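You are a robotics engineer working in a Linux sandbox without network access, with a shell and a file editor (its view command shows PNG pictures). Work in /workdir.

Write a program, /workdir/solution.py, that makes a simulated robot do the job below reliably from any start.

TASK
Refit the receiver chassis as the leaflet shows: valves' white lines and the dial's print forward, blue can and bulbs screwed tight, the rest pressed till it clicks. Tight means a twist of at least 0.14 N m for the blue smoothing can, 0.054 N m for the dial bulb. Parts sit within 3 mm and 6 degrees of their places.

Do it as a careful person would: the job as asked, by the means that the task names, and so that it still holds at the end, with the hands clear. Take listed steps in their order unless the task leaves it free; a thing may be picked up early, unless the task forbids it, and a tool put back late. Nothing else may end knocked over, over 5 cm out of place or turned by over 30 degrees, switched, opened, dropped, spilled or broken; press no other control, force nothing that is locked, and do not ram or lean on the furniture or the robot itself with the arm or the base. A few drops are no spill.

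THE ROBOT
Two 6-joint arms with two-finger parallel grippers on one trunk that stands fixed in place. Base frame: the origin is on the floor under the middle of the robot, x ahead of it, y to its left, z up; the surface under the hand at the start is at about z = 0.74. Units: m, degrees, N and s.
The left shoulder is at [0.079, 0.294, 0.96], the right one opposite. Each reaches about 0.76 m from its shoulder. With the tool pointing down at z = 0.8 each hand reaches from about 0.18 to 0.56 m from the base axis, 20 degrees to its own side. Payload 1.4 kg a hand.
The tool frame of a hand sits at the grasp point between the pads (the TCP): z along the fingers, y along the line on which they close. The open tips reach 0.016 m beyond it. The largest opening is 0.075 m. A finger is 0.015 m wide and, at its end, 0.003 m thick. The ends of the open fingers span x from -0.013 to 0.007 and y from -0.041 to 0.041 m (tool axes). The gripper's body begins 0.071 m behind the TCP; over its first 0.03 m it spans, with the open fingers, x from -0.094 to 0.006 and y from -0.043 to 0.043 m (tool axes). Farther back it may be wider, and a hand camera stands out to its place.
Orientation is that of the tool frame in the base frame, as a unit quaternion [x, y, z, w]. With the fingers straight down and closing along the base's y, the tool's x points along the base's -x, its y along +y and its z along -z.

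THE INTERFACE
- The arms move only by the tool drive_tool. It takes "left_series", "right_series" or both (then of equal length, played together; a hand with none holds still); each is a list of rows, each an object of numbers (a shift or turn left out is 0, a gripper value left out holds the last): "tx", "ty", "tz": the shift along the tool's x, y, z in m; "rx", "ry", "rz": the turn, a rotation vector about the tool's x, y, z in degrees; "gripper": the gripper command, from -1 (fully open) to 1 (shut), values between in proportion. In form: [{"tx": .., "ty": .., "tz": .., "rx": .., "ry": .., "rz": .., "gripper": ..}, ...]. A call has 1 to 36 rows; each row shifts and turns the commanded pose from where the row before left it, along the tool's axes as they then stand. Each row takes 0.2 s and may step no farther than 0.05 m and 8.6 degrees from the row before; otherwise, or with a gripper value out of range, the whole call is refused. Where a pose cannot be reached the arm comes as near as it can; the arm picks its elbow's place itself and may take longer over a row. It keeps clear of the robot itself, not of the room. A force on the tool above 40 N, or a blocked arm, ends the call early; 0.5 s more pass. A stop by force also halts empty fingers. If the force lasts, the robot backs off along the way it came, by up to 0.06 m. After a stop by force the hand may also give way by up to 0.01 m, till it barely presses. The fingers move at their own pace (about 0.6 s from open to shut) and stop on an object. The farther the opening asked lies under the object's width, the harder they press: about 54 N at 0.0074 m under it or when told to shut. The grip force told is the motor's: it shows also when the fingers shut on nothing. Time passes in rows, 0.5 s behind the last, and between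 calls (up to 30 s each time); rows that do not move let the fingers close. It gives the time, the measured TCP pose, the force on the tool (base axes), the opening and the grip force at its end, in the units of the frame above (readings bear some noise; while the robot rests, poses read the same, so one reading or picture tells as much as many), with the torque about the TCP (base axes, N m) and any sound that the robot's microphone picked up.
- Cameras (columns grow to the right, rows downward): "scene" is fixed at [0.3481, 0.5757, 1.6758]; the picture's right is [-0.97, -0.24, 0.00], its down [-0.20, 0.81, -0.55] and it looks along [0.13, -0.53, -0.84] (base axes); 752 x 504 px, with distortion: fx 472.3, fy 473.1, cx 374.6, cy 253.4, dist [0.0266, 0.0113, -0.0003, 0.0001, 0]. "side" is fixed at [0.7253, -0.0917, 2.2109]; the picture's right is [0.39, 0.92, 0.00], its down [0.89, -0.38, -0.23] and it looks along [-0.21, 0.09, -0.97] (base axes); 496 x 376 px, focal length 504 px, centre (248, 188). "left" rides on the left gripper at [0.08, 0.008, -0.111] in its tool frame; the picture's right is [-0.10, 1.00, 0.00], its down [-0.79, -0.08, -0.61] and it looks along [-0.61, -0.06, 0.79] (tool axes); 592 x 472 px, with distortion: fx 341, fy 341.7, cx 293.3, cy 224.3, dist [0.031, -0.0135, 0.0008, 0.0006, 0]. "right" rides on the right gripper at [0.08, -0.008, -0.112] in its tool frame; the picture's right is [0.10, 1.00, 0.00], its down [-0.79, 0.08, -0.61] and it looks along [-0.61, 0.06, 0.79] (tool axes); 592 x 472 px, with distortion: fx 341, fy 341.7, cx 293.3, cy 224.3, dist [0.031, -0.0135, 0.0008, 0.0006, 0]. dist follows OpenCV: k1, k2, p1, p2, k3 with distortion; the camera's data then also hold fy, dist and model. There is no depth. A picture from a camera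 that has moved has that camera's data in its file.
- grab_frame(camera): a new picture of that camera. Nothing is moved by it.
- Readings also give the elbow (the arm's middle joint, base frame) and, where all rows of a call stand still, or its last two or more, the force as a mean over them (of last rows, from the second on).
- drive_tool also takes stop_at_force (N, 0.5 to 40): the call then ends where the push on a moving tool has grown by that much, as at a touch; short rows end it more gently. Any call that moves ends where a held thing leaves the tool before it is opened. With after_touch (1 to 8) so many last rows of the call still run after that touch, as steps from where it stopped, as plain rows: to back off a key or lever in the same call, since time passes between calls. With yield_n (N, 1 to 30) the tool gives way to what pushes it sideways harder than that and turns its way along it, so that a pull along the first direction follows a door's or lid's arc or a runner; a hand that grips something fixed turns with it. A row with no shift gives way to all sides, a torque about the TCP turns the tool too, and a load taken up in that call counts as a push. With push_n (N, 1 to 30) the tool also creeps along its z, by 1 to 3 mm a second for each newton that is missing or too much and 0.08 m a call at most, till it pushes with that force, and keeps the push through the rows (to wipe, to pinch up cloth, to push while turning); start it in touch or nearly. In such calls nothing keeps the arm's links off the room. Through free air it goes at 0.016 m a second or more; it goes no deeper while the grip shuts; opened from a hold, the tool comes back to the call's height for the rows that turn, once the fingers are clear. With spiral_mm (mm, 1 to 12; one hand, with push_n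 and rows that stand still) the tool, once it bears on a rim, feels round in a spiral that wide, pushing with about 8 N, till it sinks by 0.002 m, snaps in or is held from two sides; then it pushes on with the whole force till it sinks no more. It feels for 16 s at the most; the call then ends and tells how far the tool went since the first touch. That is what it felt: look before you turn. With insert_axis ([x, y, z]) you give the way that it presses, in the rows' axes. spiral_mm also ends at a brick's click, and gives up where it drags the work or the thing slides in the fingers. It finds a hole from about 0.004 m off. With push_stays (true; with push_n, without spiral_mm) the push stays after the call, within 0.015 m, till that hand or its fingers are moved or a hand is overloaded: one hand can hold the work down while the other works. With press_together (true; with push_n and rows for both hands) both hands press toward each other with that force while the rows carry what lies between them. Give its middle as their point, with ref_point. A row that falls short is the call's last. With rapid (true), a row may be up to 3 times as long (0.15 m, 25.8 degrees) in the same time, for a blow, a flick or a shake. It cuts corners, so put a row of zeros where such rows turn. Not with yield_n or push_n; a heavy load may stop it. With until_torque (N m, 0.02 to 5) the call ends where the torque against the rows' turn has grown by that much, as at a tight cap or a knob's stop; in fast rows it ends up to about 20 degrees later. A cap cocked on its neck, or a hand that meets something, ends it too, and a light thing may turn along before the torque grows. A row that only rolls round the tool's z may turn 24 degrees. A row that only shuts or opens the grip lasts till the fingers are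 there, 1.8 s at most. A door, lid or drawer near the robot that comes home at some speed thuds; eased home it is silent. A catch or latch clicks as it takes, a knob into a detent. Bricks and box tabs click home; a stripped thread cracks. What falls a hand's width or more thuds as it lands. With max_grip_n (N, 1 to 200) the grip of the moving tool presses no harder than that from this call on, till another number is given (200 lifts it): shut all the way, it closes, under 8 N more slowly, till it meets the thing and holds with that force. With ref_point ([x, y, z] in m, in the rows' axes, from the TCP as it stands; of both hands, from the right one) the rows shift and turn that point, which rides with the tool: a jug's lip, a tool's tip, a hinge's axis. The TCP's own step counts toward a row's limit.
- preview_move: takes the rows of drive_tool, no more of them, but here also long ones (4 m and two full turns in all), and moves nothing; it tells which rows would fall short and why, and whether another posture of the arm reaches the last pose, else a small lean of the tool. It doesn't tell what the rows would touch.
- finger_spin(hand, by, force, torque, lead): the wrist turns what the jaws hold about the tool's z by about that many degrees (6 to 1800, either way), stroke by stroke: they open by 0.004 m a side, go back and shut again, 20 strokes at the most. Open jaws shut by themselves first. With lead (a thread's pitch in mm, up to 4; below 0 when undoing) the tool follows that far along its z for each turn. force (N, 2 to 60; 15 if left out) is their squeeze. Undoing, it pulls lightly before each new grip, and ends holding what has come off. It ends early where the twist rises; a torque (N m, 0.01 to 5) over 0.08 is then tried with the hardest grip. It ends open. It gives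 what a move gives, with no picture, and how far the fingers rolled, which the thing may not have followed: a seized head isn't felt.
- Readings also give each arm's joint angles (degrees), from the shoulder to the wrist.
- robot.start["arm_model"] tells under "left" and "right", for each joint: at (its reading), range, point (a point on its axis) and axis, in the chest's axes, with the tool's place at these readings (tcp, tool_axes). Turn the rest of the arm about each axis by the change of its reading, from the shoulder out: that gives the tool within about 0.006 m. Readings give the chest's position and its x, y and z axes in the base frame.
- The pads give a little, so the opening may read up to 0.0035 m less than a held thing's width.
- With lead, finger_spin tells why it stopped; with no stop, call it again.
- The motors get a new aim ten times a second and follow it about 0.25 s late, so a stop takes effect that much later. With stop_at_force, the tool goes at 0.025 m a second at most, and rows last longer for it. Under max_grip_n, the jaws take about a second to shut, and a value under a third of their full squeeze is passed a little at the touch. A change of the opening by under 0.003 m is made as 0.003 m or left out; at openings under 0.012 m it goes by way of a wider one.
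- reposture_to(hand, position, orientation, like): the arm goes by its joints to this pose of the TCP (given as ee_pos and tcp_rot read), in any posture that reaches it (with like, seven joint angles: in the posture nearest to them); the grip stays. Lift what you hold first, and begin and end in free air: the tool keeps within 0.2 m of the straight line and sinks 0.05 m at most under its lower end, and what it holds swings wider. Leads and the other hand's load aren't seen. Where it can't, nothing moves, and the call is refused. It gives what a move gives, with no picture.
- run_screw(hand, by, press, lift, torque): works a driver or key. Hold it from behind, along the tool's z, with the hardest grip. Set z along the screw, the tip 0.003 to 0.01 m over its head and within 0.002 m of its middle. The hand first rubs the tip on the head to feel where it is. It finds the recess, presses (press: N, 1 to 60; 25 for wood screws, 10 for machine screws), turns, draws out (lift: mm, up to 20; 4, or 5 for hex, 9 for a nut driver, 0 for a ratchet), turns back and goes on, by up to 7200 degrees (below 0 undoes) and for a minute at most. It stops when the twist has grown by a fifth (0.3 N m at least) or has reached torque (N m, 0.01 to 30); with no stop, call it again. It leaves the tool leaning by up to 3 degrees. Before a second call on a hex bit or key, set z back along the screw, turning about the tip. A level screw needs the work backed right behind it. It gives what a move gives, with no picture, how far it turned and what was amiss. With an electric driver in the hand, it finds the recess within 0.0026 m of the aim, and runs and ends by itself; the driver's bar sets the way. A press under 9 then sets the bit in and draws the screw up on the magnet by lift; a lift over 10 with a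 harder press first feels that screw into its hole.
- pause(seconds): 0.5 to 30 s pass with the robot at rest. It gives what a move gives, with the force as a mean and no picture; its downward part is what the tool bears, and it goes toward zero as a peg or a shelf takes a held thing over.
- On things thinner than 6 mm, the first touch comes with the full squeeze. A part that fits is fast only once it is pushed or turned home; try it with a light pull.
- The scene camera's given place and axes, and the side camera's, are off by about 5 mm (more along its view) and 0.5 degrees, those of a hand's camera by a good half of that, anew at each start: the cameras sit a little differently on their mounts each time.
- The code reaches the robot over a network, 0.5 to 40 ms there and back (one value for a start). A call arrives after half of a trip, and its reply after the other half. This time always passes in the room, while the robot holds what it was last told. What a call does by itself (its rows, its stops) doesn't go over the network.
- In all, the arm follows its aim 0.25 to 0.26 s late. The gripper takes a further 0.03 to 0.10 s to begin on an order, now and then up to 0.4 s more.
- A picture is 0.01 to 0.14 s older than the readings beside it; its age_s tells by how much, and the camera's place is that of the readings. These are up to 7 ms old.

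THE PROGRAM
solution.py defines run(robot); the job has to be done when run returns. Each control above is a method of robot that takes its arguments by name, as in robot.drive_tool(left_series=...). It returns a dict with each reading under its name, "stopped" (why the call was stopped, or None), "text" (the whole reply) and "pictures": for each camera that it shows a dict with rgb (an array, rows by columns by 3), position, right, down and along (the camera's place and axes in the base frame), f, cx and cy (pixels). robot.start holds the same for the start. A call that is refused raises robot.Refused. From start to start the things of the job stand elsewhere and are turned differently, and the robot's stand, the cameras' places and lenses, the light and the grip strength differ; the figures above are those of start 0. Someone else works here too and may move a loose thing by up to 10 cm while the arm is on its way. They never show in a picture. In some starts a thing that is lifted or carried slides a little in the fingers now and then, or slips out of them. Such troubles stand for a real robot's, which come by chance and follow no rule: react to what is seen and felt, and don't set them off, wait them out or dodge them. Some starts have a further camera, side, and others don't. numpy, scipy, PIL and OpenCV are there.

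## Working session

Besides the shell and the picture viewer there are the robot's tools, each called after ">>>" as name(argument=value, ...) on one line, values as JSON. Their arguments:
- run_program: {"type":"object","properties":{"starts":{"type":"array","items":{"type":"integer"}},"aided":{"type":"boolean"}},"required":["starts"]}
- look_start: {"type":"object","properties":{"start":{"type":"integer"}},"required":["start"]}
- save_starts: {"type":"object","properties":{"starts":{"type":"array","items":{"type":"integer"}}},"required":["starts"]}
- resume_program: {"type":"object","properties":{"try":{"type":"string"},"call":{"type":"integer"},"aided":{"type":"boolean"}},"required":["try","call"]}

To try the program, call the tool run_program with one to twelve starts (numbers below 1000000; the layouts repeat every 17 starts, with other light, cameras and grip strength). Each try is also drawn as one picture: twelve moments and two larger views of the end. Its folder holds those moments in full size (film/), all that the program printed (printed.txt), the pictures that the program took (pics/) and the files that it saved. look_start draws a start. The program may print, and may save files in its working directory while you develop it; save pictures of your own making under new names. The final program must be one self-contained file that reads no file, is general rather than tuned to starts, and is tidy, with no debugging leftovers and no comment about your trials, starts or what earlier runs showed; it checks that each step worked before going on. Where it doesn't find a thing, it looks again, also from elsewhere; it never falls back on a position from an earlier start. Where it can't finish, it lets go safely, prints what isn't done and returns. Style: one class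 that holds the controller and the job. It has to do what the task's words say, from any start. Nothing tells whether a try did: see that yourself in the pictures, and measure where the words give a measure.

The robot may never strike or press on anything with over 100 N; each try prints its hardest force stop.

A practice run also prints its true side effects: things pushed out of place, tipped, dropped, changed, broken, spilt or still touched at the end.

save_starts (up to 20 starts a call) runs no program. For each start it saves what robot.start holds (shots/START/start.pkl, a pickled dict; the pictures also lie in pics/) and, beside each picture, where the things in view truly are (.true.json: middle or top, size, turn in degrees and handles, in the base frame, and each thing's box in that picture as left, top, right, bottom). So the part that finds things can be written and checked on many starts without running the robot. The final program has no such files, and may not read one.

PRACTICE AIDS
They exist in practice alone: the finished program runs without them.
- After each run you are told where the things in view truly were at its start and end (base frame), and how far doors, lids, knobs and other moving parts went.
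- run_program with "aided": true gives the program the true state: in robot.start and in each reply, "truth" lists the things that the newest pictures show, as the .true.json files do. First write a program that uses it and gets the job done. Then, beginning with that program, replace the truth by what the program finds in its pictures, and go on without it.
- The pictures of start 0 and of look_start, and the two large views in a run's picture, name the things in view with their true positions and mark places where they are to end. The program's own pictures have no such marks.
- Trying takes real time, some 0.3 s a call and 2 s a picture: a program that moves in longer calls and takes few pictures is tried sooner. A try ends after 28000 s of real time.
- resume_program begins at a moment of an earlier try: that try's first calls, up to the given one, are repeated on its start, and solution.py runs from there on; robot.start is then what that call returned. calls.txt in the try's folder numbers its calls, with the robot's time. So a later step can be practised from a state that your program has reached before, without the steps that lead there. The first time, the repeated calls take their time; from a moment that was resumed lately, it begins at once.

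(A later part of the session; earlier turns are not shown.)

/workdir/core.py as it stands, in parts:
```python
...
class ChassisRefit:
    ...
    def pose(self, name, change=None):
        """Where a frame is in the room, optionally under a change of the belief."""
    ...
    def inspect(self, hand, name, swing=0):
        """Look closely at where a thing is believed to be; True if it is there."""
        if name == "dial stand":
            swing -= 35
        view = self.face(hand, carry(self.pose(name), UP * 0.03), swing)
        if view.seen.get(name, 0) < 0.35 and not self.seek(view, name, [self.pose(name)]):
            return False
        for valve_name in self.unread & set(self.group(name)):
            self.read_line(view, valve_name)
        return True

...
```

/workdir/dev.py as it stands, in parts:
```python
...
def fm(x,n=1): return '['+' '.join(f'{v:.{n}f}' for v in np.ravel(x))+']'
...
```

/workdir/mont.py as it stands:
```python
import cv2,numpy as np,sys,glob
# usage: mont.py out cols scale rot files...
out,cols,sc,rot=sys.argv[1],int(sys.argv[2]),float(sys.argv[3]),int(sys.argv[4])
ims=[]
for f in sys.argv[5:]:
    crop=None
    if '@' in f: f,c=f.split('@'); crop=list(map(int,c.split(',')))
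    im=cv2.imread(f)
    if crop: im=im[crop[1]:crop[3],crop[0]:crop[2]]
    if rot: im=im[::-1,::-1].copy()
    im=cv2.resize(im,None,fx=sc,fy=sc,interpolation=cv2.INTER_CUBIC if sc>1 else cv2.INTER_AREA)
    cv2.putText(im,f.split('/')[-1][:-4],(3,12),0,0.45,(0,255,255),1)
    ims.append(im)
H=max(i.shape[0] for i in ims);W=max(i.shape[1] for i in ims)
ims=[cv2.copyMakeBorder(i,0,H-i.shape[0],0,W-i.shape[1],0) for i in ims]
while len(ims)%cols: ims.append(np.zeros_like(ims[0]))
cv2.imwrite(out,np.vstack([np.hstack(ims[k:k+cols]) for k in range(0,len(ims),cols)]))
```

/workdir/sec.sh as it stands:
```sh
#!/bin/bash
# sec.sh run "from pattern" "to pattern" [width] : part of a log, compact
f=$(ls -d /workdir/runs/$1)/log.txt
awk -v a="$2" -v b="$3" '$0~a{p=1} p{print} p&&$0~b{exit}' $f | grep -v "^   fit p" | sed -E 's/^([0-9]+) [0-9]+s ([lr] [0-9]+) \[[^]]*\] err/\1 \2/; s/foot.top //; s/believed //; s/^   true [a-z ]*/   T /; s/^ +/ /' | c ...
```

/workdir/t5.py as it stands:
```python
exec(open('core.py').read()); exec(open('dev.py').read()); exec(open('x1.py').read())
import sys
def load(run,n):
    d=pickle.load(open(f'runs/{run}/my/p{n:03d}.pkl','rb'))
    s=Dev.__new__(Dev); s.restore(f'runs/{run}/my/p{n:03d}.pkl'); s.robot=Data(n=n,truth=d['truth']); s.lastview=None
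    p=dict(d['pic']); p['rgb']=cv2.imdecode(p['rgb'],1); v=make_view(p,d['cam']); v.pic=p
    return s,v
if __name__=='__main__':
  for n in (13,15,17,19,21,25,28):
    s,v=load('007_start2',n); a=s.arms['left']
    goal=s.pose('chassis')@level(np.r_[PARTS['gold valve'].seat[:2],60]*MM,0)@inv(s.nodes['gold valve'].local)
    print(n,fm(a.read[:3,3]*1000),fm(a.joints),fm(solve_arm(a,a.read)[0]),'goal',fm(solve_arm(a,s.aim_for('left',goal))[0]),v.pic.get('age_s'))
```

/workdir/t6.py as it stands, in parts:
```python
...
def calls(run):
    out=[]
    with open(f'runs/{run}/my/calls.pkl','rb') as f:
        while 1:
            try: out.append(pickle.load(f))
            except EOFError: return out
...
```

```bash
cd /workdir; for s in 0 1 3 4; do echo "--- $s"; grep -v "finger" runs/021_start$s/log.txt | grep -B7 TROUBLE | sed -E 's/^([0-9]+) [0-9]+s ([lr] [0-9]+) \[[^]]*\] err (z[0-9.]+) \[[^]]*\]/\1 \2 \3/; s/foot.top //; s/believed //; s/^   true [a-z ]*/   T /; s/^ +/ /' | cut -c1-150; done
```

```text
--- 0
=== enter second screen (call 110)
111 l 26 z932.8 F [1 -1 -0] [0.01 0.05 -0.03] gap 37.9 54.3  
 fit p112 many 0.67 n=50 
 fit p112 second screen 0.62 n=154 
 fit p112 second screen 0.63 n=152 
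 p112l off [-1.3 0.6] h 145.4 tilt 0.3 ch 0.00 held 0.62 
 T [671 -16 916] [0.885, 0.947] yaw 7.0 tilt 0 | [668.6 -15.1 916.4] yaw -8.9 tilt 0.3 
TROUBLE the chassis is not where it was
--
128 r 38 z871.5 F [-3 -2 0] [0.04 0.02 0.00] gap 33.0 54.1  
 fit p129 many 0.35 n=779 gold valve:0.14 second screen:0.12
 fit p129 many 0.35 n=789 gold valve:0.08 second screen:0.15
 fit p129 first coil can 0.57 n=158 
 fit p129 first coil can 0.59 n=163 
 p129r off [-2.8 0.1] h 68.8 tilt 1.7 ch 0.00 held 0.57 
 T [673 48 842] [0.808, 0.877] yaw 29.0 tilt 4 | [669.2 49.0 841.8] yaw 27.8 tilt 1.7 
TROUBLE the chassis is not where it was
--
SEAT first bulb [-0.0 0.2 0.2 -0.2 0.3 -0.0]
 T [544 90 813] [0.798, 0.829] yaw 64.0 tilt 0 | [541.3 91.3 811.7] yaw 66.1 tilt 0.3 
=== pick second bulb (call 484)
PLAN second bulb lean 15 turn 90.0 yaw 90.0 sweep 82.5 ease 0.50
485 r 31 z849.5 F [-1 -0 -0] [-0.02 -0.06 0.00] gap 29.0 0.1  
 fit p486 many 0.62 n=1426 second screen:0.18 second bulb:0.13
 p486r second bulb 0.13 in hand [12.1 -1.2 78.9]
TROUBLE the second bulb is not where it was
--
497 r 7 z818.7 F [2 7 4] [-0.46 0.51 -0.79] gap 17.9 0.0  
 fit p498 many 0.46 n=668 gold valve:0.12 second screen:0.25 dial stand:0.01
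 p498r dial glass 0.54 in hand [31.1 -7.1 10.9]
499 r 7 z800.0 F [4 5 3] [-0.58 0.57 -0.74] gap 17.9 0.1  
 fit p500 many 0.39 n=769 second screen:0.11 dial stand:0.00
 fit p500 many 0.33 n=728 chassis:0.33 gold valve:0.30 second screen:0.14 can tray:0.25 blue can:0.31 second coil can:0.06
 p500r dial glass 0.00 in hand [12.4 -9.7 1.3]
TROUBLE the dial glass is not where it was
--- 1
119 l 18 z844.5 F [-7 4 0] [-0.03 -0.02 -0.06] gap 38.2 56.7  
120 l 22 z845.3 F [-2 1 -1] [0.02 -0.08 -0.01] gap 38.2 56.9  
121 l 25 z841.0 F [-9 5 7] [0.08 0.03 0.05] gap 38.5 55.8 stopped in row 14 (left hand): the arm was blocked; the commanded pose is now the measured o
 fit p122 many 0.61 n=651 gold valve:0.13 first coil can:0.28
 fit p122 second screen 0.43 n=132 
 p122l off [0.3 0.1] h 42.5 tilt 3.5 ch 0.69 held 0.43 
 T [626 -9 814] [0.782, 0.847] yaw -14.0 tilt 3 | [628.0 -7.0 813.5] yaw -13.5 tilt 3.5 
TROUBLE the second screen does not click home
--
147 r 9 z863.1 F [-1 0 1] [0.10 -0.06 0.02] gap 32.5 57.1  
 fit p148 many 0.15 n=540 chassis:0.14 gold valve:0.09 red valve:0.04 first screen:0.23 second screen:0.15
 fit p148 many 0.16 n=539 chassis:0.16 gold valve:0.10 red valve:0.03 first screen:0.23 second screen:0.15
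 fit p148 first coil can 0.61 n=155 
 fit p148 first coil can 0.62 n=156 
 p148r off [9.7 8.0] h 78.9 tilt 2.8 ch 0.00 held 0.61 
 T [633 61 825] [0.792, 0.859] yaw 1.0 tilt 2 | [635.9 68.1 851.8] yaw 1.2 tilt 2.8 
TROUBLE the chassis is not where it was
--
403 r 19 z839.0 F [6 2 0] [0.01 0.05 0.01] gap 20.0 57.2  {'right hand out of reach, approached as far as the arm can': 'row 12 (row 12: joint 4 at it
 fit p404 many 0.16 n=1077 chassis:0.14 red valve:0.06 tuning drum:0.00 grey valve:0.17 glass valve:0.08 first screen:0.13 can tray:0.33 second bulb:0
 fit p404 many 0.27 n=1155 chassis:0.22 red valve:0.02 tuning drum:0.02 grey valve:0.22 first screen:0.16 blue can:0.31 second coil can:0.01 first bul
 fit p404 voltage plug 0.45 n=45 
 fit p404 voltage plug 0.46 n=45 
 p404r off [-7.5 -1.9] h 68.3 tilt 0.7 ch 0.00 held 0.45 
 T [505 -147 832] [0.818, 0.846] yaw 1.0 tilt 7 | [495.1 -148.0 820.8] yaw 1.5 tilt 0.7 
TROUBLE the chassis is not where it was
--
 p526r second bulb 0.32 in hand [4.4 -1.5 83.9]
527 r 13 z777.7 F [0 1 -0] [-0.01 0.00 -0.02] gap 28.9 0.2  
 fit p528 many 0.65 n=874 second bulb:0.21
 p528r second bulb 0.21 in hand [-4.6 -0.5 11.1]
529 r 7 z776.6 F [1 -0 0] [0.03 0.07 0.06] gap 28.9 0.0  
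 fit p530 many 0.65 n=878 second bulb:0.16 blue can:0.33
 p530r second bulb 0.16 in hand [-4.4 2.2 10.2]
TROUBLE the second bulb is not where it was
--- 3
480 r 10 z862.1 F [-6 -3 -1] [0.04 -0.06 0.00] gap 0.0 0.1  
481 r 17 z994.1 F [-2 0 -1] [0.05 -0.06 0.01] gap 0.0 0.2  
=== pick second bulb (call 483)
PLAN second bulb lean 15 turn 67.5 yaw 67.5 sweep 60.0 ease 0.42
484 r 14 z849.4 F [-2 0 -0] [-0.02 -0.01 0.03] gap 29.0 0.0  
 fit p485 many 0.64 n=1413 second bulb:0.12
 p485r second bulb 0.12 in hand [5.5 4.3 83.6]
TROUBLE the second bulb is not where it was
--- 4
PLAN first bulb lean 30 turn 82.5 yaw 60.0 sweep 52.5 ease 0.24
425 r 18 z851.2 F [-0 0 1] [-0.02 0.01 0.03] gap 29.0 0.1  
 fit p426 many 0.66 n=1400 dial stand:0.30
 p426r first bulb 0.44 in hand [29.2 3.0 73.7]
427 r 13 z778.6 F [-1 -0 -1] [-0.04 0.01 -0.01] gap 29.0 0.0  
 fit p428 many 0.48 n=986 second bulb:0.32 first bulb:0.18
 p428r first bulb 0.18 in hand [-4.5 0.1 9.5]
TROUBLE the first bulb is not where it was
```

```bash
cd /workdir && python zo.py 4 4 40 1 021_start0:486:second_bulb 021_start1:530:second_bulb 021_start3:485:second_bulb 021_start4:428:first_bulb && cp v/m1.png v/m2.png && python zo.py 4 4 40 0 021_start0:486:second_bulb 021_start1:530:second_bulb 021_start3:485:second_bulb 021_start4:428:first_bulb && python -c "
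import cv2,numpy as np
a=cv2.imread('v/m1.png');b=cv2.imread('v/m2.png');cv2.imwrite('v/m1.png',np.vstack([a,b]))"
```

```text
(no output)
```

View /workdir/v/m1.png

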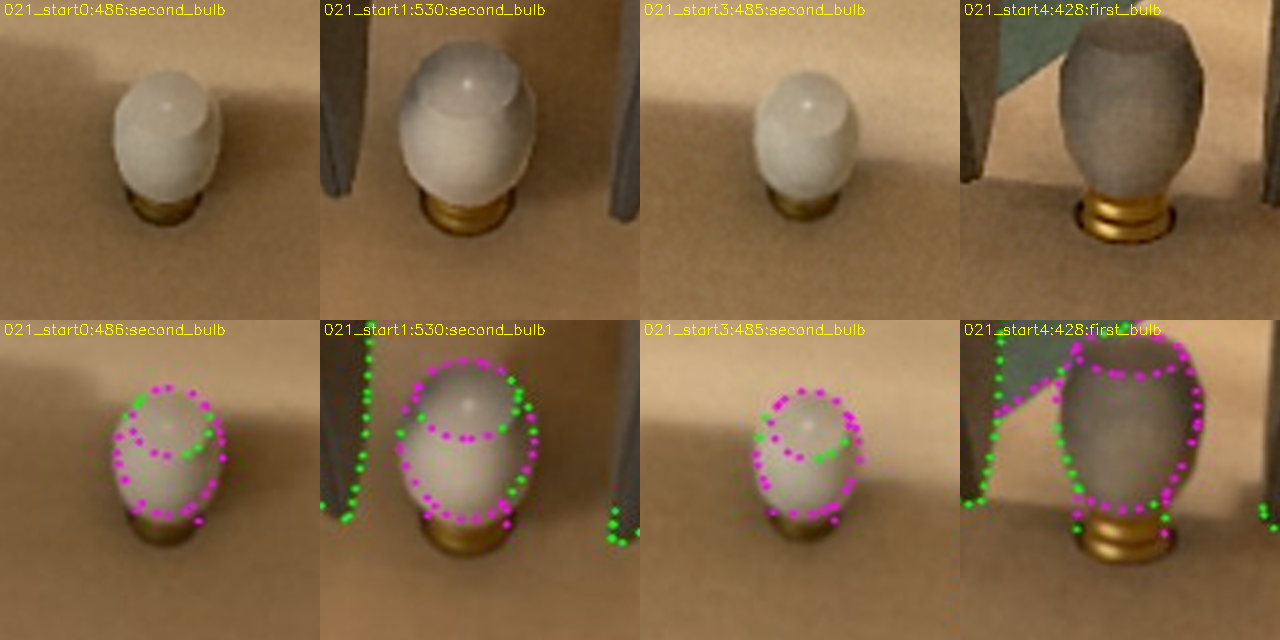

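```bash
cd /workdir && python mont.py v/m1.png 2 0.8 0 runs/021_start0/my/o129.jpg runs/021_start1/my/o148.jpg runs/021_start0/my/o494.jpg runs/021_start0/my/o498.jpg; ./sec.sh 021_start0 "=== pick dial" "TROUBLE" 170;  ./sec.sh 021_start1 "=== enter first coil" "TROUBLE" 200
```

```text
=== pick dial glass (call 490)
PLAN dial glass lean 30 turn 90 yaw 0 sweep 0.0 ease 0.05
491 r 19 z854.7 [-1.3 13.2 0.7 2.0 0.8 -0.7] F [2 4 2] [-0.34 0.25 -0.44] gap 17.9 0.1  
 p492r dial glass 0.62 in hand [30.8 -17.7 53.5]
493 r 12 z819.9 [6.0 24.8 26.9 3.0 -0.9 -2.2] F [0 8 9] [-0.79 0.63 -1.19] gap 17.9 0.1  
 p494r dial glass 0.25 in hand [20.8 -8.2 21.0]
495 r 7 z819.6 [14.8 25.4 28.1 3.4 -3.1 -1.4] F [0 7 6] [-0.55 0.36 -0.93] gap 17.9 0.5  
 p496r dial glass 0.47 in hand [28.0 -6.2 16.2]
497 r 7 z818.7 [20.1 26.5 28.3 3.2 -4.3 -0.5] F [2 7 4] [-0.46 0.51 -0.79] gap 17.9 0.0  
 p498r dial glass 0.54 in hand [31.1 -7.1 10.9]
499 r 7 z800.0 [9.5 28.8 8.2 3.2 -1.0 -0.4] F [4 5 3] [-0.58 0.57 -0.74] gap 17.9 0.1  
 p500r dial glass 0.00 in hand [12.4 -9.7 1.3]
TROUBLE the dial glass is not where it was
=== enter first coil can (call 134)
135 r 28 z850.3 [-2.2 -2.9 -5.2 -0.4 0.3 0.1] F [8 5 -1] [-0.06 0.01 0.04] gap 32.5 56.7  
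 p136r off [-4.4 -3.1] h 63.1 tilt 0.5 ch 0.59 held 0.63 
 T [622 54 836] [0.803, 0.87] yaw 1.0 tilt 1 | [622.5 57.5 836.1] yaw 1.2 tilt 0.5 
137 r 7 z847.1 [-1.9 -3.4 -0.4 -0.3 0.1 0.0] F [-6 -5 -1] [0.02 -0.05 -0.03] gap 32.5 56.7  
 p138r off [-1.2 -1.5] h 60.7 tilt 0.3 ch 0.57 held 0.62 
 T [625 56 834] [0.801, 0.867] yaw 1.0 tilt 0 | [625.5 59.1 833.7] yaw 1.2 tilt 0.3 
139 r 7 z845.7 [1.0 -1.3 1.6 0.1 -0.0 0.1] F [2 3 0] [-0.02 0.04 -0.04] gap 32.5 56.9  
 p140r off [1.1 0.2] h 59.6 tilt 0.5 ch 0.54 held 0.62 
 T [627 57 831] [0.798, 0.865] yaw 1.0 tilt 0 | [628.5 60.9 832.6] yaw 1.2 tilt 0.5 
141 r 7 z847.6 [1.6 -1.5 6.5 0.4 -0.7 -0.1] F [-2 -2 2] [0.09 0.01 0.04] gap 32.5 56.9  
 p142r off [1.0 2.1] h 54.9 tilt 0.3 ch 0.58 held 0.62 
 T [628 60 828] [0.795, 0.861] yaw 1.0 tilt 0 | [628.4 63.2 827.9] yaw 1.0 tilt 0.3 
143 r 7 z846.2 [0.1 -1.5 1.0 -0.0 0.0 0.1] F [1 1 0] [-0.02 -0.02 -0.03] gap 32.5 56.9  
 p144r off [0.4 -0.1] h 59.5 tilt 0.6 ch 0.57 held 0.63 
 T [627 57 833] [0.8, 0.866] yaw 1.0 tilt 0 | [627.6 60.7 832.5] yaw 1.2 tilt 0.6 
145 r 18 z836.5 [6.1 1.5 25.8 0.8 -2.6 -0.5] F [-2 0 5] [0.04 0.05 -0.02] gap 32.5 57.1  
 p146r off [0.3 0.1] h 51.1 tilt 1.5 ch 0.55 held 0.66 
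 T [626 58 824] [0.791, 0.857] yaw 1.0 tilt 1 | [627.0 61.3 824.0] yaw 1.0 tilt 1.5 
147 r 9 z863.1 [6.3 3.1 24.7 2.0 -2.9 -0.0] F [-1 0 1] [0.10 -0.06 0.02] gap 32.5 57.1  
 p148r off [9.7 8.0] h 78.9 tilt 2.8 ch 0.00 held 0.61 
 T [633 61 825] [0.792, 0.859] yaw 1.0 tilt 2 | [635.9 68.1 851.8] yaw 1.2 tilt 2.8 
TROUBLE the chassis is not where it was
```

View /workdir/v/m1.png

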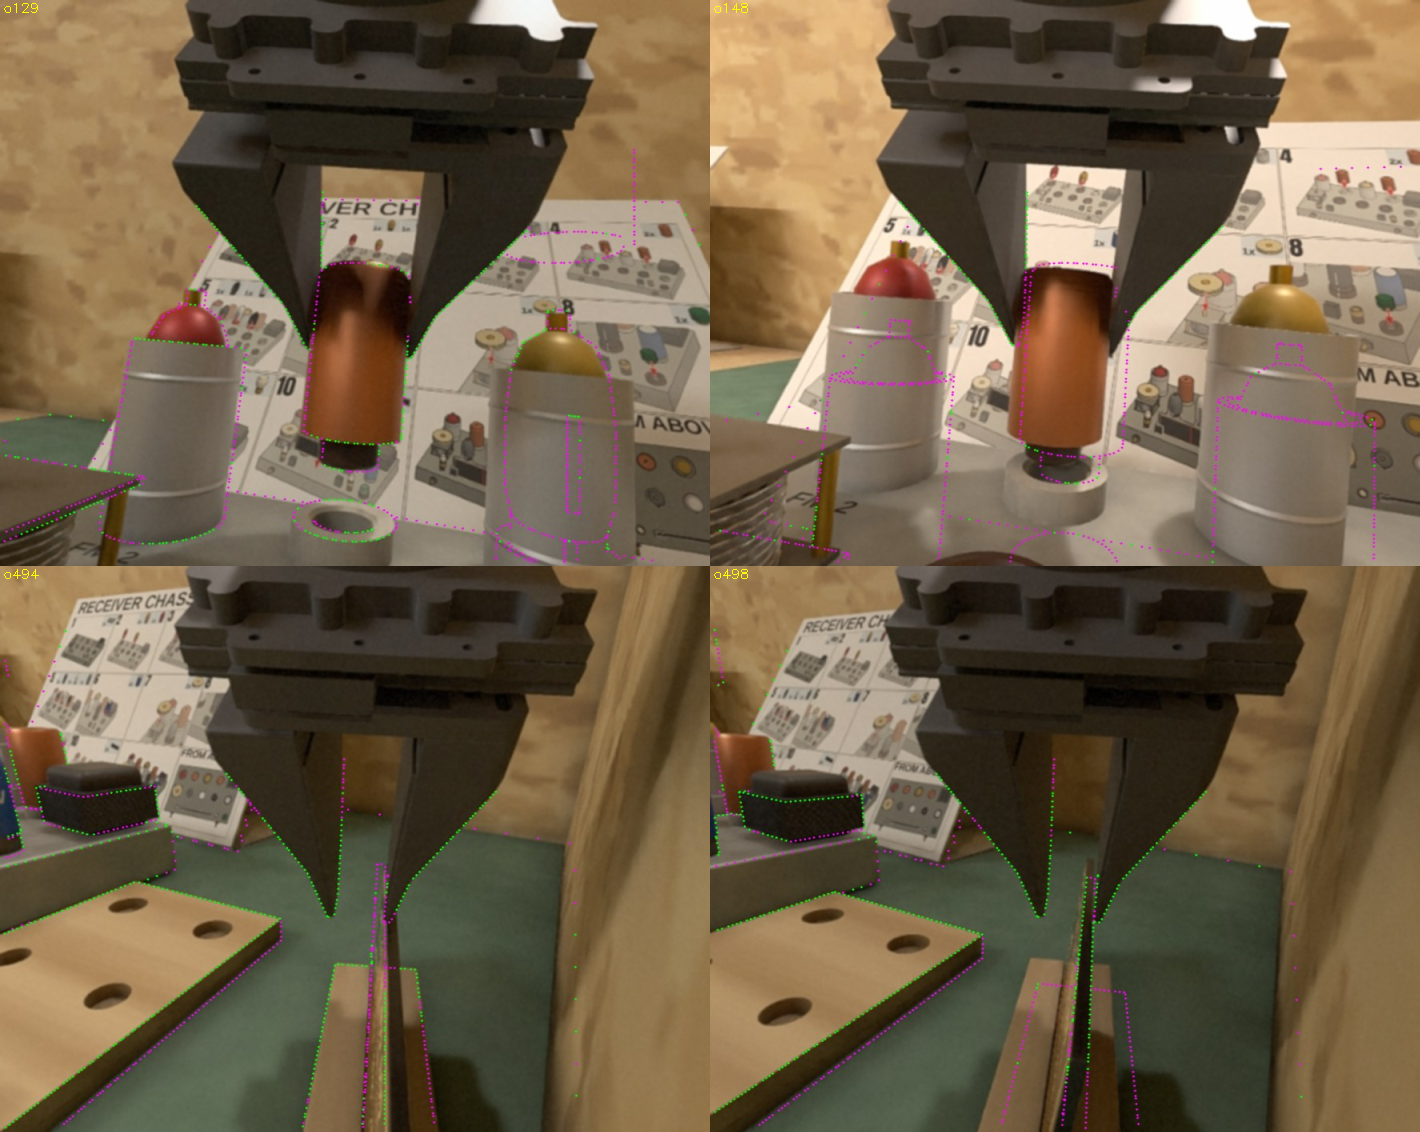

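```bash
cd /workdir && cat > cl.py <<'EOF'
# cl.py run from to : raw calls
import pickle,sys,glob,numpy as np
np.set_printoptions(precision=1,suppress=True,linewidth=200)
f=open(glob.glob(f'/workdir/runs/{sys.argv[1]}*')[0]+'/my/calls.pkl','rb')
while 1:
    try: c=pickle.load(f)
    except EOFError: break
    if int(sys.argv[2])<=c['n']<=int(sys.argv[3]):
        print(c['n'],c['h'],'aim',c['aim'][:3,3]*1000,'read',c['read'][:3,3]*1000,c['joints'])
        if len(sys.argv)>4: print('   ',' | '.join(l for l in c['text'].split('\n') if not l.startswith(('left_','right_','chest')))[:int(sys.argv[4])])
EOF
python cl.py 021_start1 143 151 500; python - <<'EOF'
from t5 import *
for n in (144,146,148):
    s,v=load('021_start1',n); print(n,v.pic['age_s'],v.pic['position'],fm(s.arms['right'].read[:3,3]*1000),fm(s.pose('right hand')[:3,3]*1000))
EOF
sed -n 144,150p runs/021_start1/calls.txt | cut -c1-200; python cl.py 021_start1 403 403 900
```

```text
143 right aim [635.6  57.  845.2] read [635.7  55.5 846.2] [ 36.3  77.4  23.3  30.8 112.7  13.2]
    time: 315.7 | right joints allow a turn about the tool's z of: [100.0, -10.0] | stops so far: 1
145 right aim [627.3  52.4 810.7] read [633.4  53.9 836.5] [ 36.5  76.4  27.3  28.4 113.4  13.1]
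    time: 321.5 | right joints allow a turn about the tool's z of: [100.0, -20.0] | stops so far: 1
147 right aim [633.7  54.9 838.4] read [640.   58.  863.1] [ 36.2  79.9  15.1  35.  112.4  13.6]
    time: 324.6 | right joints allow a turn about the tool's z of: [100.0, 0.0] | stops so far: 1
149 right aim [633.7  54.9 838.4] read [635.4  52.2 849.9] [ 36.1  80.5  15.4  36.4 112.6  13.6]
    time: 327.2 | right joints allow a turn about the tool's z of: [100.0, 0.0] | stops so far: 1
150 right aim [635.2  53.6 887.6] read [633.2  49.7 853.1] [ 35.9  80.1  15.   38.  112.1  13.4]
    time: 328.3 | right hand out of reach, approached as far as the arm can: row 3 (row 3: the arm is stretched; short by 0.006 m and 1.0 degrees) | right joints allow a turn about the tool's z of: [100.0, 0.0] | stops so far: 1
144 0.04 [0.5  0.02 0.85] [635.5 55.3 845.2] [622.7 60.8 843.9]
146 0.027 [0.5  0.02 0.84] [633.5 53.9 835.4] [622.2 59.7 840.1]
148 0.036 [0.51 0.03 0.87] [640.0 58.6 863.0] [630.7 67.0 868.8]
144 315.7 s grab_frame
145 321.5 s drive_tool
146 321.5 s grab_frame
147 324.6 s drive_tool
148 324.6 s grab_frame
149 327.2 s drive_tool
150 328.3 s drive_tool
403 right aim [ 503.8 -149.8  834.8] read [ 497.1 -154.3  839. ] [18.5 73.1 21.8 89.2 89.6 -1.9]
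    time: 872.8 | right hand out of reach, approached as far as the arm can: row 12 (row 12: joint 4 at its end (1 is at the shoulder); short by 0.013 m and 2.0 degrees) | right joints allow a turn about the tool's z of: [120.0, -120.0] | stops so far: 1
```

```bash
cd /workdir && for s in 0 1 3 4; do grep PLAN runs/021_start$s/log.txt | sed -E 's/PLAN (.....)[a-z ]* (...)[a-z]* lean ([0-9]+) turn (\S+) yaw (\S+) sweep (\S+) ease/\1 \2 \3 \4 \6/' > /tmp/p$s; done; paste /tmp/p0 /tmp/p1 /tmp/p3 /tmp/p4 | column -t -s$'\t'; python - <<'EOF'
import pickle
d=pickle.load(open('/workdir/shots/0/start.pkl','rb'))
print(d['arm_model']['right']['range'],d['arm_model']['left']['range'])
EOF
cat t7.py; ./sec.sh 021_start1 "=== enter second screen" "TROUBLE" 200;  ./sec.sh 021_start3 "=== enter first bulb" "TROUBLE" 200 | tail -22
```

```text
[[-148.0, 173.0], [-88.0, 118.0], [0.0, 0.0], [2.0, 175.0], [-88.0, 88.0], [2.0, 178.0], [-118.0, 118.0]] [[-148.0, 173.0], [-88.0, 118.0], [0.0, 0.0], [2.0, 175.0], [-88.0, 88.0], [2.0, 178.0], [-118.0, 118.0]]
from t5 import *
os.chdir('/tmp')
for i in map(int,sys.argv[1:]):
    st=pickle.load(open(f'/workdir/shots/{i}/start.pkl','rb'))
    s=Dev(Data(start=st,Refused=Exception)); s.from_truth(i)
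    for n in PARTS:
        t=time.time(); p=s.plan(n); print(i,n,f'ease {p.worth+p.lean/150:.2f} lean {p.lean} turn {p.turn} yaw {p.yaw} {time.time()-t:.1f}s')
        s.add(n,'chassis',inv(s.pose('chassis'))@s.seat(n),PARTS[n].shape)
=== enter second screen (call 108)
109 l 29 z943.2 [-2.8 1.1 -0.0 0.2 0.6 -0.4] F [-2 -0 -1] [-0.02 -0.03 0.01] gap 38.2 56.5  
 p110l off [-3.1 0.4] h 142.3 tilt 0.5 ch 0.72 held 0.67 
 T [622 -8 913] [0.882, 0.944] yaw -20.0 tilt 0 | [623.2 -6.1 913.3] yaw -14.1 tilt 0.5 
111 l 8 z915.1 [-2.6 2.3 -4.2 0.2 0.8 -0.2] F [-4 3 -1] [-0.04 -0.02 0.02] gap 38.2 56.9  
 p112l off [-1.4 1.5] h 113.3 tilt 0.2 ch 0.76 held 0.67 
 T [623 -7 885] [0.853, 0.916] yaw -19.0 tilt 1 | [624.7 -4.6 884.3] yaw -13.6 tilt 0.2 
113 l 11 z863.0 [-2.9 1.2 0.4 0.2 0.4 -0.1] F [-0 1 -1] [0.01 -0.01 -0.03] gap 38.2 56.6  
 p114l off [-0.9 0.7] h 61.6 tilt 0.4 ch 0.78 held 0.65 
 T [624 -8 833] [0.802, 0.864] yaw -19.0 tilt 1 | [624.9 -5.5 832.6] yaw -13.7 tilt 0.4 
115 l 19 z843.4 [6.1 -4.1 16.0 -1.4 -2.7 -0.2] F [-0 0 2] [0.04 0.03 0.01] gap 38.2 56.7  
 p116l off [-2.3 1.2] h 42.4 tilt 1.9 ch 0.78 held 0.42 
 T [624 -8 815] [0.783, 0.846] yaw -19.0 tilt 2 | [624.7 -5.5 813.4] yaw -13.8 tilt 1.9 
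=== press second screen (call 116)
117 l 11 z845.1 [0.4 0.4 5.9 0.0 -0.2 -0.3] F [-3 2 0] [-0.02 0.03 -0.01] gap 38.2 57.1  
118 l 15 z845.6 [0.9 0.5 6.4 -0.2 -0.3 -0.1] F [4 -2 0] [0.03 0.01 -0.04] gap 38.2 56.8  
119 l 18 z844.5 [-0.2 -0.4 5.3 -0.2 -0.3 -0.1] F [-7 4 0] [-0.03 -0.02 -0.06] gap 38.2 56.7  
120 l 22 z845.3 [-0.0 -0.1 6.1 -0.3 -0.7 -0.2] F [-2 1 -1] [0.02 -0.08 -0.01] gap 38.2 56.9  
121 l 25 z841.0 [3.8 -3.6 1.8 -1.1 -2.1 -0.4] F [-9 5 7] [0.08 0.03 0.05] gap 38.5 55.8 stopped in row 14 (left hand): the arm was blocked; the commanded pose is now the measured one 
 p122l off [0.3 0.1] h 42.5 tilt 3.5 ch 0.69 held 0.43 
 T [626 -9 814] [0.782, 0.847] yaw -14.0 tilt 3 | [628.0 -7.0 813.5] yaw -13.5 tilt 3.5 
TROUBLE the second screen does not click home
 T [541 93 823] [0.806, 0.839] yaw 68.0 tilt 9 | [546.3 100.2 820.3] yaw 72.2 tilt 9.4 
465 r 10 z835.2 [-7.2 3.9 -8.8 9.3 -2.0 -0.4] F [0 1 3] [0.04 0.00 0.01] gap 13.3 50.8  {'right hand out of reach, approached as far as the arm can': 'row 1 (row 1: the arm is stretched; short by 0.00
 p466r off [-6.3 6.4] h 65.0 tilt 9.5 ch 0.49 held 0.39 
 T [541 93 823] [0.806, 0.839] yaw 68.0 tilt 9 | [546.3 100.2 820.3] yaw 72.2 tilt 9.5 
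467 r 10 z835.1 [-7.7 4.1 -9.5 9.3 -2.0 -0.4] F [1 1 3] [0.02 0.02 0.01] gap 13.3 50.5  {'right hand out of reach, approached as far as the arm can': 'row 1 (row 1: the arm is stretched; short by 0.00
 p468r off [-6.3 6.4] h 65.0 tilt 9.5 ch 0.49 held 0.42 
 T [541 93 823] [0.806, 0.839] yaw 68.0 tilt 9 | [546.3 100.2 820.3] yaw 72.2 tilt 9.5 
469 r 10 z834.8 [-8.4 3.4 -9.7 8.8 -2.2 0.1] F [-1 -1 2] [0.06 -0.02 -0.01] gap 13.3 50.7  {'right hand out of reach, approached as far as the arm can': 'row 1 (row 1: the arm is stretched; short by 0
 p470r off [-6.4 6.1] h 64.9 tilt 9.3 ch 0.50 held 0.37 
 T [541 93 823] [0.806, 0.839] yaw 68.0 tilt 10 | [546.1 100.0 820.2] yaw 72.6 tilt 9.3 
471 r 13 z834.5 [7.0 5.9 19.0 2.2 -2.2 0.1] F [2 0 5] [-0.01 0.02 0.01] gap 13.3 51.5  
 p472r off [-6.1 5.9] h 65.0 tilt 9.8 ch 0.50 held 0.39 
 T [541 93 823] [0.806, 0.839] yaw 68.0 tilt 9 | [546.3 99.7 820.2] yaw 72.6 tilt 9.8 
=== screw first bulb (call 472)
473 r 1 z834.3 [7.0 5.8 18.8 2.1 -2.2 0.3] F [-1 0 6] [0.01 -0.02 0.02] gap 13.5 26.1  
474 r 10 z834.7 [8.1 2.0 10.8 10.0 -7.3 52.4] F [0 0 6] [0.03 0.03 0.02] gap 13.5 26.8  {'right hand out of reach, approached as far as the arm can': 'row 1 (row 1: the arm is stretched; short by 0.00
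475 r 1 z815.5 [-7.4 -9.9 -19.2 -2.8 2.5 -0.2] F [-0 0 2] [-0.02 0.00 -0.01] gap 28.6 0.3  
476 r 16 z803.5 [-8.4 -13.6 -28.6 -4.2 2.8 -0.4] F [0 1 1] [0.02 -0.01 0.04] gap 28.6 0.2  
 p477r first bulb 0.23 in hand [-35.8 -5.8 0.8]
478 r 9 z819.5 [-6.0 -4.4 -13.9 -1.5 2.2 -0.4] F [2 1 -1] [0.00 0.01 0.00] gap 28.4 0.0  
479 r 1 z822.7 [-4.8 -4.6 -10.7 -1.4 2.1 -0.3] F [-1 -0 -1] [0.00 0.00 0.00] gap 0.0 0.1  
TROUBLE the first bulb is not in the fingersbash: column: command not found
```

```bash
cd /workdir; paste /tmp/p0 /tmp/p1 /tmp/p3 /tmp/p4 | expand -t 32; ./sec.sh 021_start3 "=== pick first bulb" "p464r" 230 | tail -16; python cl.py 021_start3 457 465 | head
```

```text
PLAN gold valve lean 60 turn 0.0 yaw 0.0 sweep 0.0 ease 0.97    PLAN gold valve lean 40 turn -22.5 yaw 0.0 sweep 0.0 ease 0.94  PLAN gold valve lean 60 turn -7.5 yaw 0.0 sweep 0.0 ease 0.96   PLAN gold valve lean 40 turn -7.5 yaw 0.0 sweep 0.0 ease 0.96
PLAN red valve lean 45 turn -15.0 yaw 0.0 sweep 0.0 ease 0.98   PLAN red valve lean 30 turn -22.5 yaw 0.0 sweep 0.0 ease 1.00   PLAN red valve lean 45 turn -22.5 yaw 0.0 sweep 0.0 ease 0.99   PLAN red valve lean 30 turn -22.5 yaw 0.0 sweep 0.0 ease 0.99
first scr 50 -15.0 0.0 1.00     first scr 35 -15.0 0.0 1.00     first scr 50 -15.0 0.0 1.00     first scr 35 -15.0 0.0 1.00
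secon scr 60 -7.5 0.0 0.98      secon scr 45 -30.0 0.0 0.98     secon scr 60 -15.0 0.0 0.63     secon scr 50 -30.0 0.0 0.96
first can 65 7.5 0.0 -0.04      first can 55 7.5 0.0 0.97       first can 65 15.0 0.0 0.69      first can 50 7.5 0.0 0.97
secon can 50 37.5 0.0 0.98      secon can 40 22.5 0.0 1.00      secon can 45 22.5 0.0 1.00      secon can 30 22.5 0.0 1.00
black val 50 -30.0 0.0 0.99     black val 35 -37.5 0.0 1.00     black val 50 -30.0 0.0 0.99     black val 35 -45.0 0.0 0.99
glass val 40 -15.0 0.0 0.96     glass val 30 -7.5 0.0 0.97      glass val 45 0.0 0.0 0.97       glass val 25 -15.0 0.0 0.96
PLAN grey valve lean 35 turn -15.0 yaw 0.0 sweep 0.0 ease 0.99  PLAN grey valve lean 25 turn -15.0 yaw 0.0 sweep 0.0 ease 0.99  PLAN grey valve lean 35 turn -15.0 yaw 0.0 sweep 0.0 ease 0.99  PLAN grey valve lean 25 turn -15.0 yaw 0.0 sweep 0.0 ease 0.99
PLAN blue can lean 30 turn 60.0 yaw 60.0 sweep 67.5 ease 0.68   PLAN blue can lean 25 turn 67.5 yaw 60.0 sweep 75.0 ease 0.69   PLAN blue can lean 35 turn 67.5 yaw 67.5 sweep 75.0 ease 0.70   PLAN blue can lean 15 turn 97.5 yaw 82.5 sweep 157.5 ease 0.76
tunin dru 25 -15.0 0.0 0.21     tunin dru 0 90.0 0.0 0.30       tunin dru 30 -15.0 0.0 0.17     tunin dru 0 -120.0 0.0 0.32
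volta plu 10 15.0 0.0 0.66      volta plu 10 15.0 0.0 0.66      volta plu 0 -67.5 0.0 0.64      volta plu 0 -52.5 0.0 0.64
first bul 40 75.0 67.5 0.27     first bul 40 82.5 52.5 0.19     first bul 50 82.5 52.5 0.17     first bul 30 82.5 52.5 0.24
secon bul 15 90.0 82.5 0.50     secon bul 5 127.5 75.0 0.53     secon bul 15 67.5 60.0 0.42     secon bul 5 135.0 150.0 0.66
PLAN dial glass lean 30 turn 90 yaw 0 sweep 0.0 ease 0.05       PLAN dial glass lean 30 turn 90 yaw 0 sweep 0.0 ease 0.94       PLAN dial glass lean 40 turn 90 yaw 0 sweep 0.0 ease 0.61       PLAN dial glass lean 10 turn 90 yaw 0 sweep 0.0 ease -0.04
 p454r off [-6.4 6.4] h 65.0 tilt 8.1 ch 0.50 held 0.41 SLID
 T [541 93 823] [0.806, 0.839] yaw 68.0 tilt 9 | [546.5 100.6 820.3] yaw 72.7 tilt 8.1 
455 r 9 z835.5 [-5.6 0.8 -9.8 7.7 -1.2 0.2] F [-1 -1 0] [0.00 -0.02 -0.03] gap 13.3 50.7  {'right hand out of reach, approached as far as the arm can': 'row 1 (row 1: the arm is stretched; short by 0.001 m and 3.0 degrees)'}
 p456r off [-7.0 5.8] h 64.9 tilt 9.2 ch 0.49 held 0.43 
 T [541 93 823] [0.806, 0.839] yaw 68.0 tilt 9 | [545.8 99.7 820.2] yaw 72.4 tilt 9.2 
457 r 10 z835.5 [-5.1 0.3 -9.2 9.1 -1.5 -0.0] F [-2 -0 1] [0.01 -0.03 0.01] gap 13.3 50.7  {'right hand out of reach, approached as far as the arm can': 'row 1 (row 1: the arm is stretched; short by 0.006 m and 2.0 degrees)'}
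 p458r off [-6.9 5.9] h 64.9 tilt 9.4 ch 0.50 held 0.45 
 T [541 93 823] [0.806, 0.839] yaw 68.0 tilt 9 | [545.8 99.8 820.2] yaw 72.4 tilt 9.4 
459 r 13 z835.1 [5.9 6.4 19.0 1.8 -2.0 0.0] F [1 0 4] [-0.02 0.02 -0.04] gap 13.3 51.1  
 p460r off [-6.4 6.5] h 65.0 tilt 9.9 ch 0.51 held 0.41 
 T [541 93 823] [0.806, 0.839] yaw 68.0 tilt 9 | [546.3 100.2 820.3] yaw 72.2 tilt 9.9 
461 r 9 z834.8 [-7.6 3.9 -10.0 9.6 -2.0 -0.3] F [0 -1 4] [-0.02 0.02 0.00] gap 13.3 50.8  {'right hand out of reach, approached as far as the arm can': 'row 1 (row 1: the arm is stretched; short by 0.007 m and 3.0 degrees)'}
 p462r off [-6.4 6.4] h 65.0 tilt 9.8 ch 0.50 held 0.41 
 T [541 93 823] [0.806, 0.839] yaw 68.0 tilt 9 | [546.3 100.1 820.3] yaw 72.2 tilt 9.8 
463 r 10 z834.3 [-8.7 4.0 -10.2 9.1 -1.9 -0.3] F [-3 -2 4] [0.09 -0.07 0.00] gap 13.3 51.2  {'right hand out of reach, approached as far as the arm can': 'row 1 (row 1: the arm is stretched; short by 0.006 m and 2.0 degrees)'}
 p464r off [-6.4 6.3] h 65.0 tilt 9.4 ch 0.50 held 0.39 
457 right aim [545.9  84.9 844.7] read [540.8  85.2 835.5] [ 33.4  77.2  18.4  54.5  60.8 -39.3]
459 right aim [535.4  79.3 816.1] read [541.3  85.7 835.1] [ 33.5  76.5  19.8  53.6  61.1 -39.1]
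461 right aim [548.9  81.7 844.8] read [541.3  85.6 834.8] [ 33.5  76.6  19.8  53.6  61.1 -39.1]
463 right aim [548.9  81.6 844.5] read [540.2  85.6 834.3] [ 33.7  77.6  17.5  55.1  61.6 -39.1]
465 right aim [548.   81.3 844. ] read [540.8  85.2 835.2] [ 33.6  77.7  17.4  55.2  61.6 -39.2]
```

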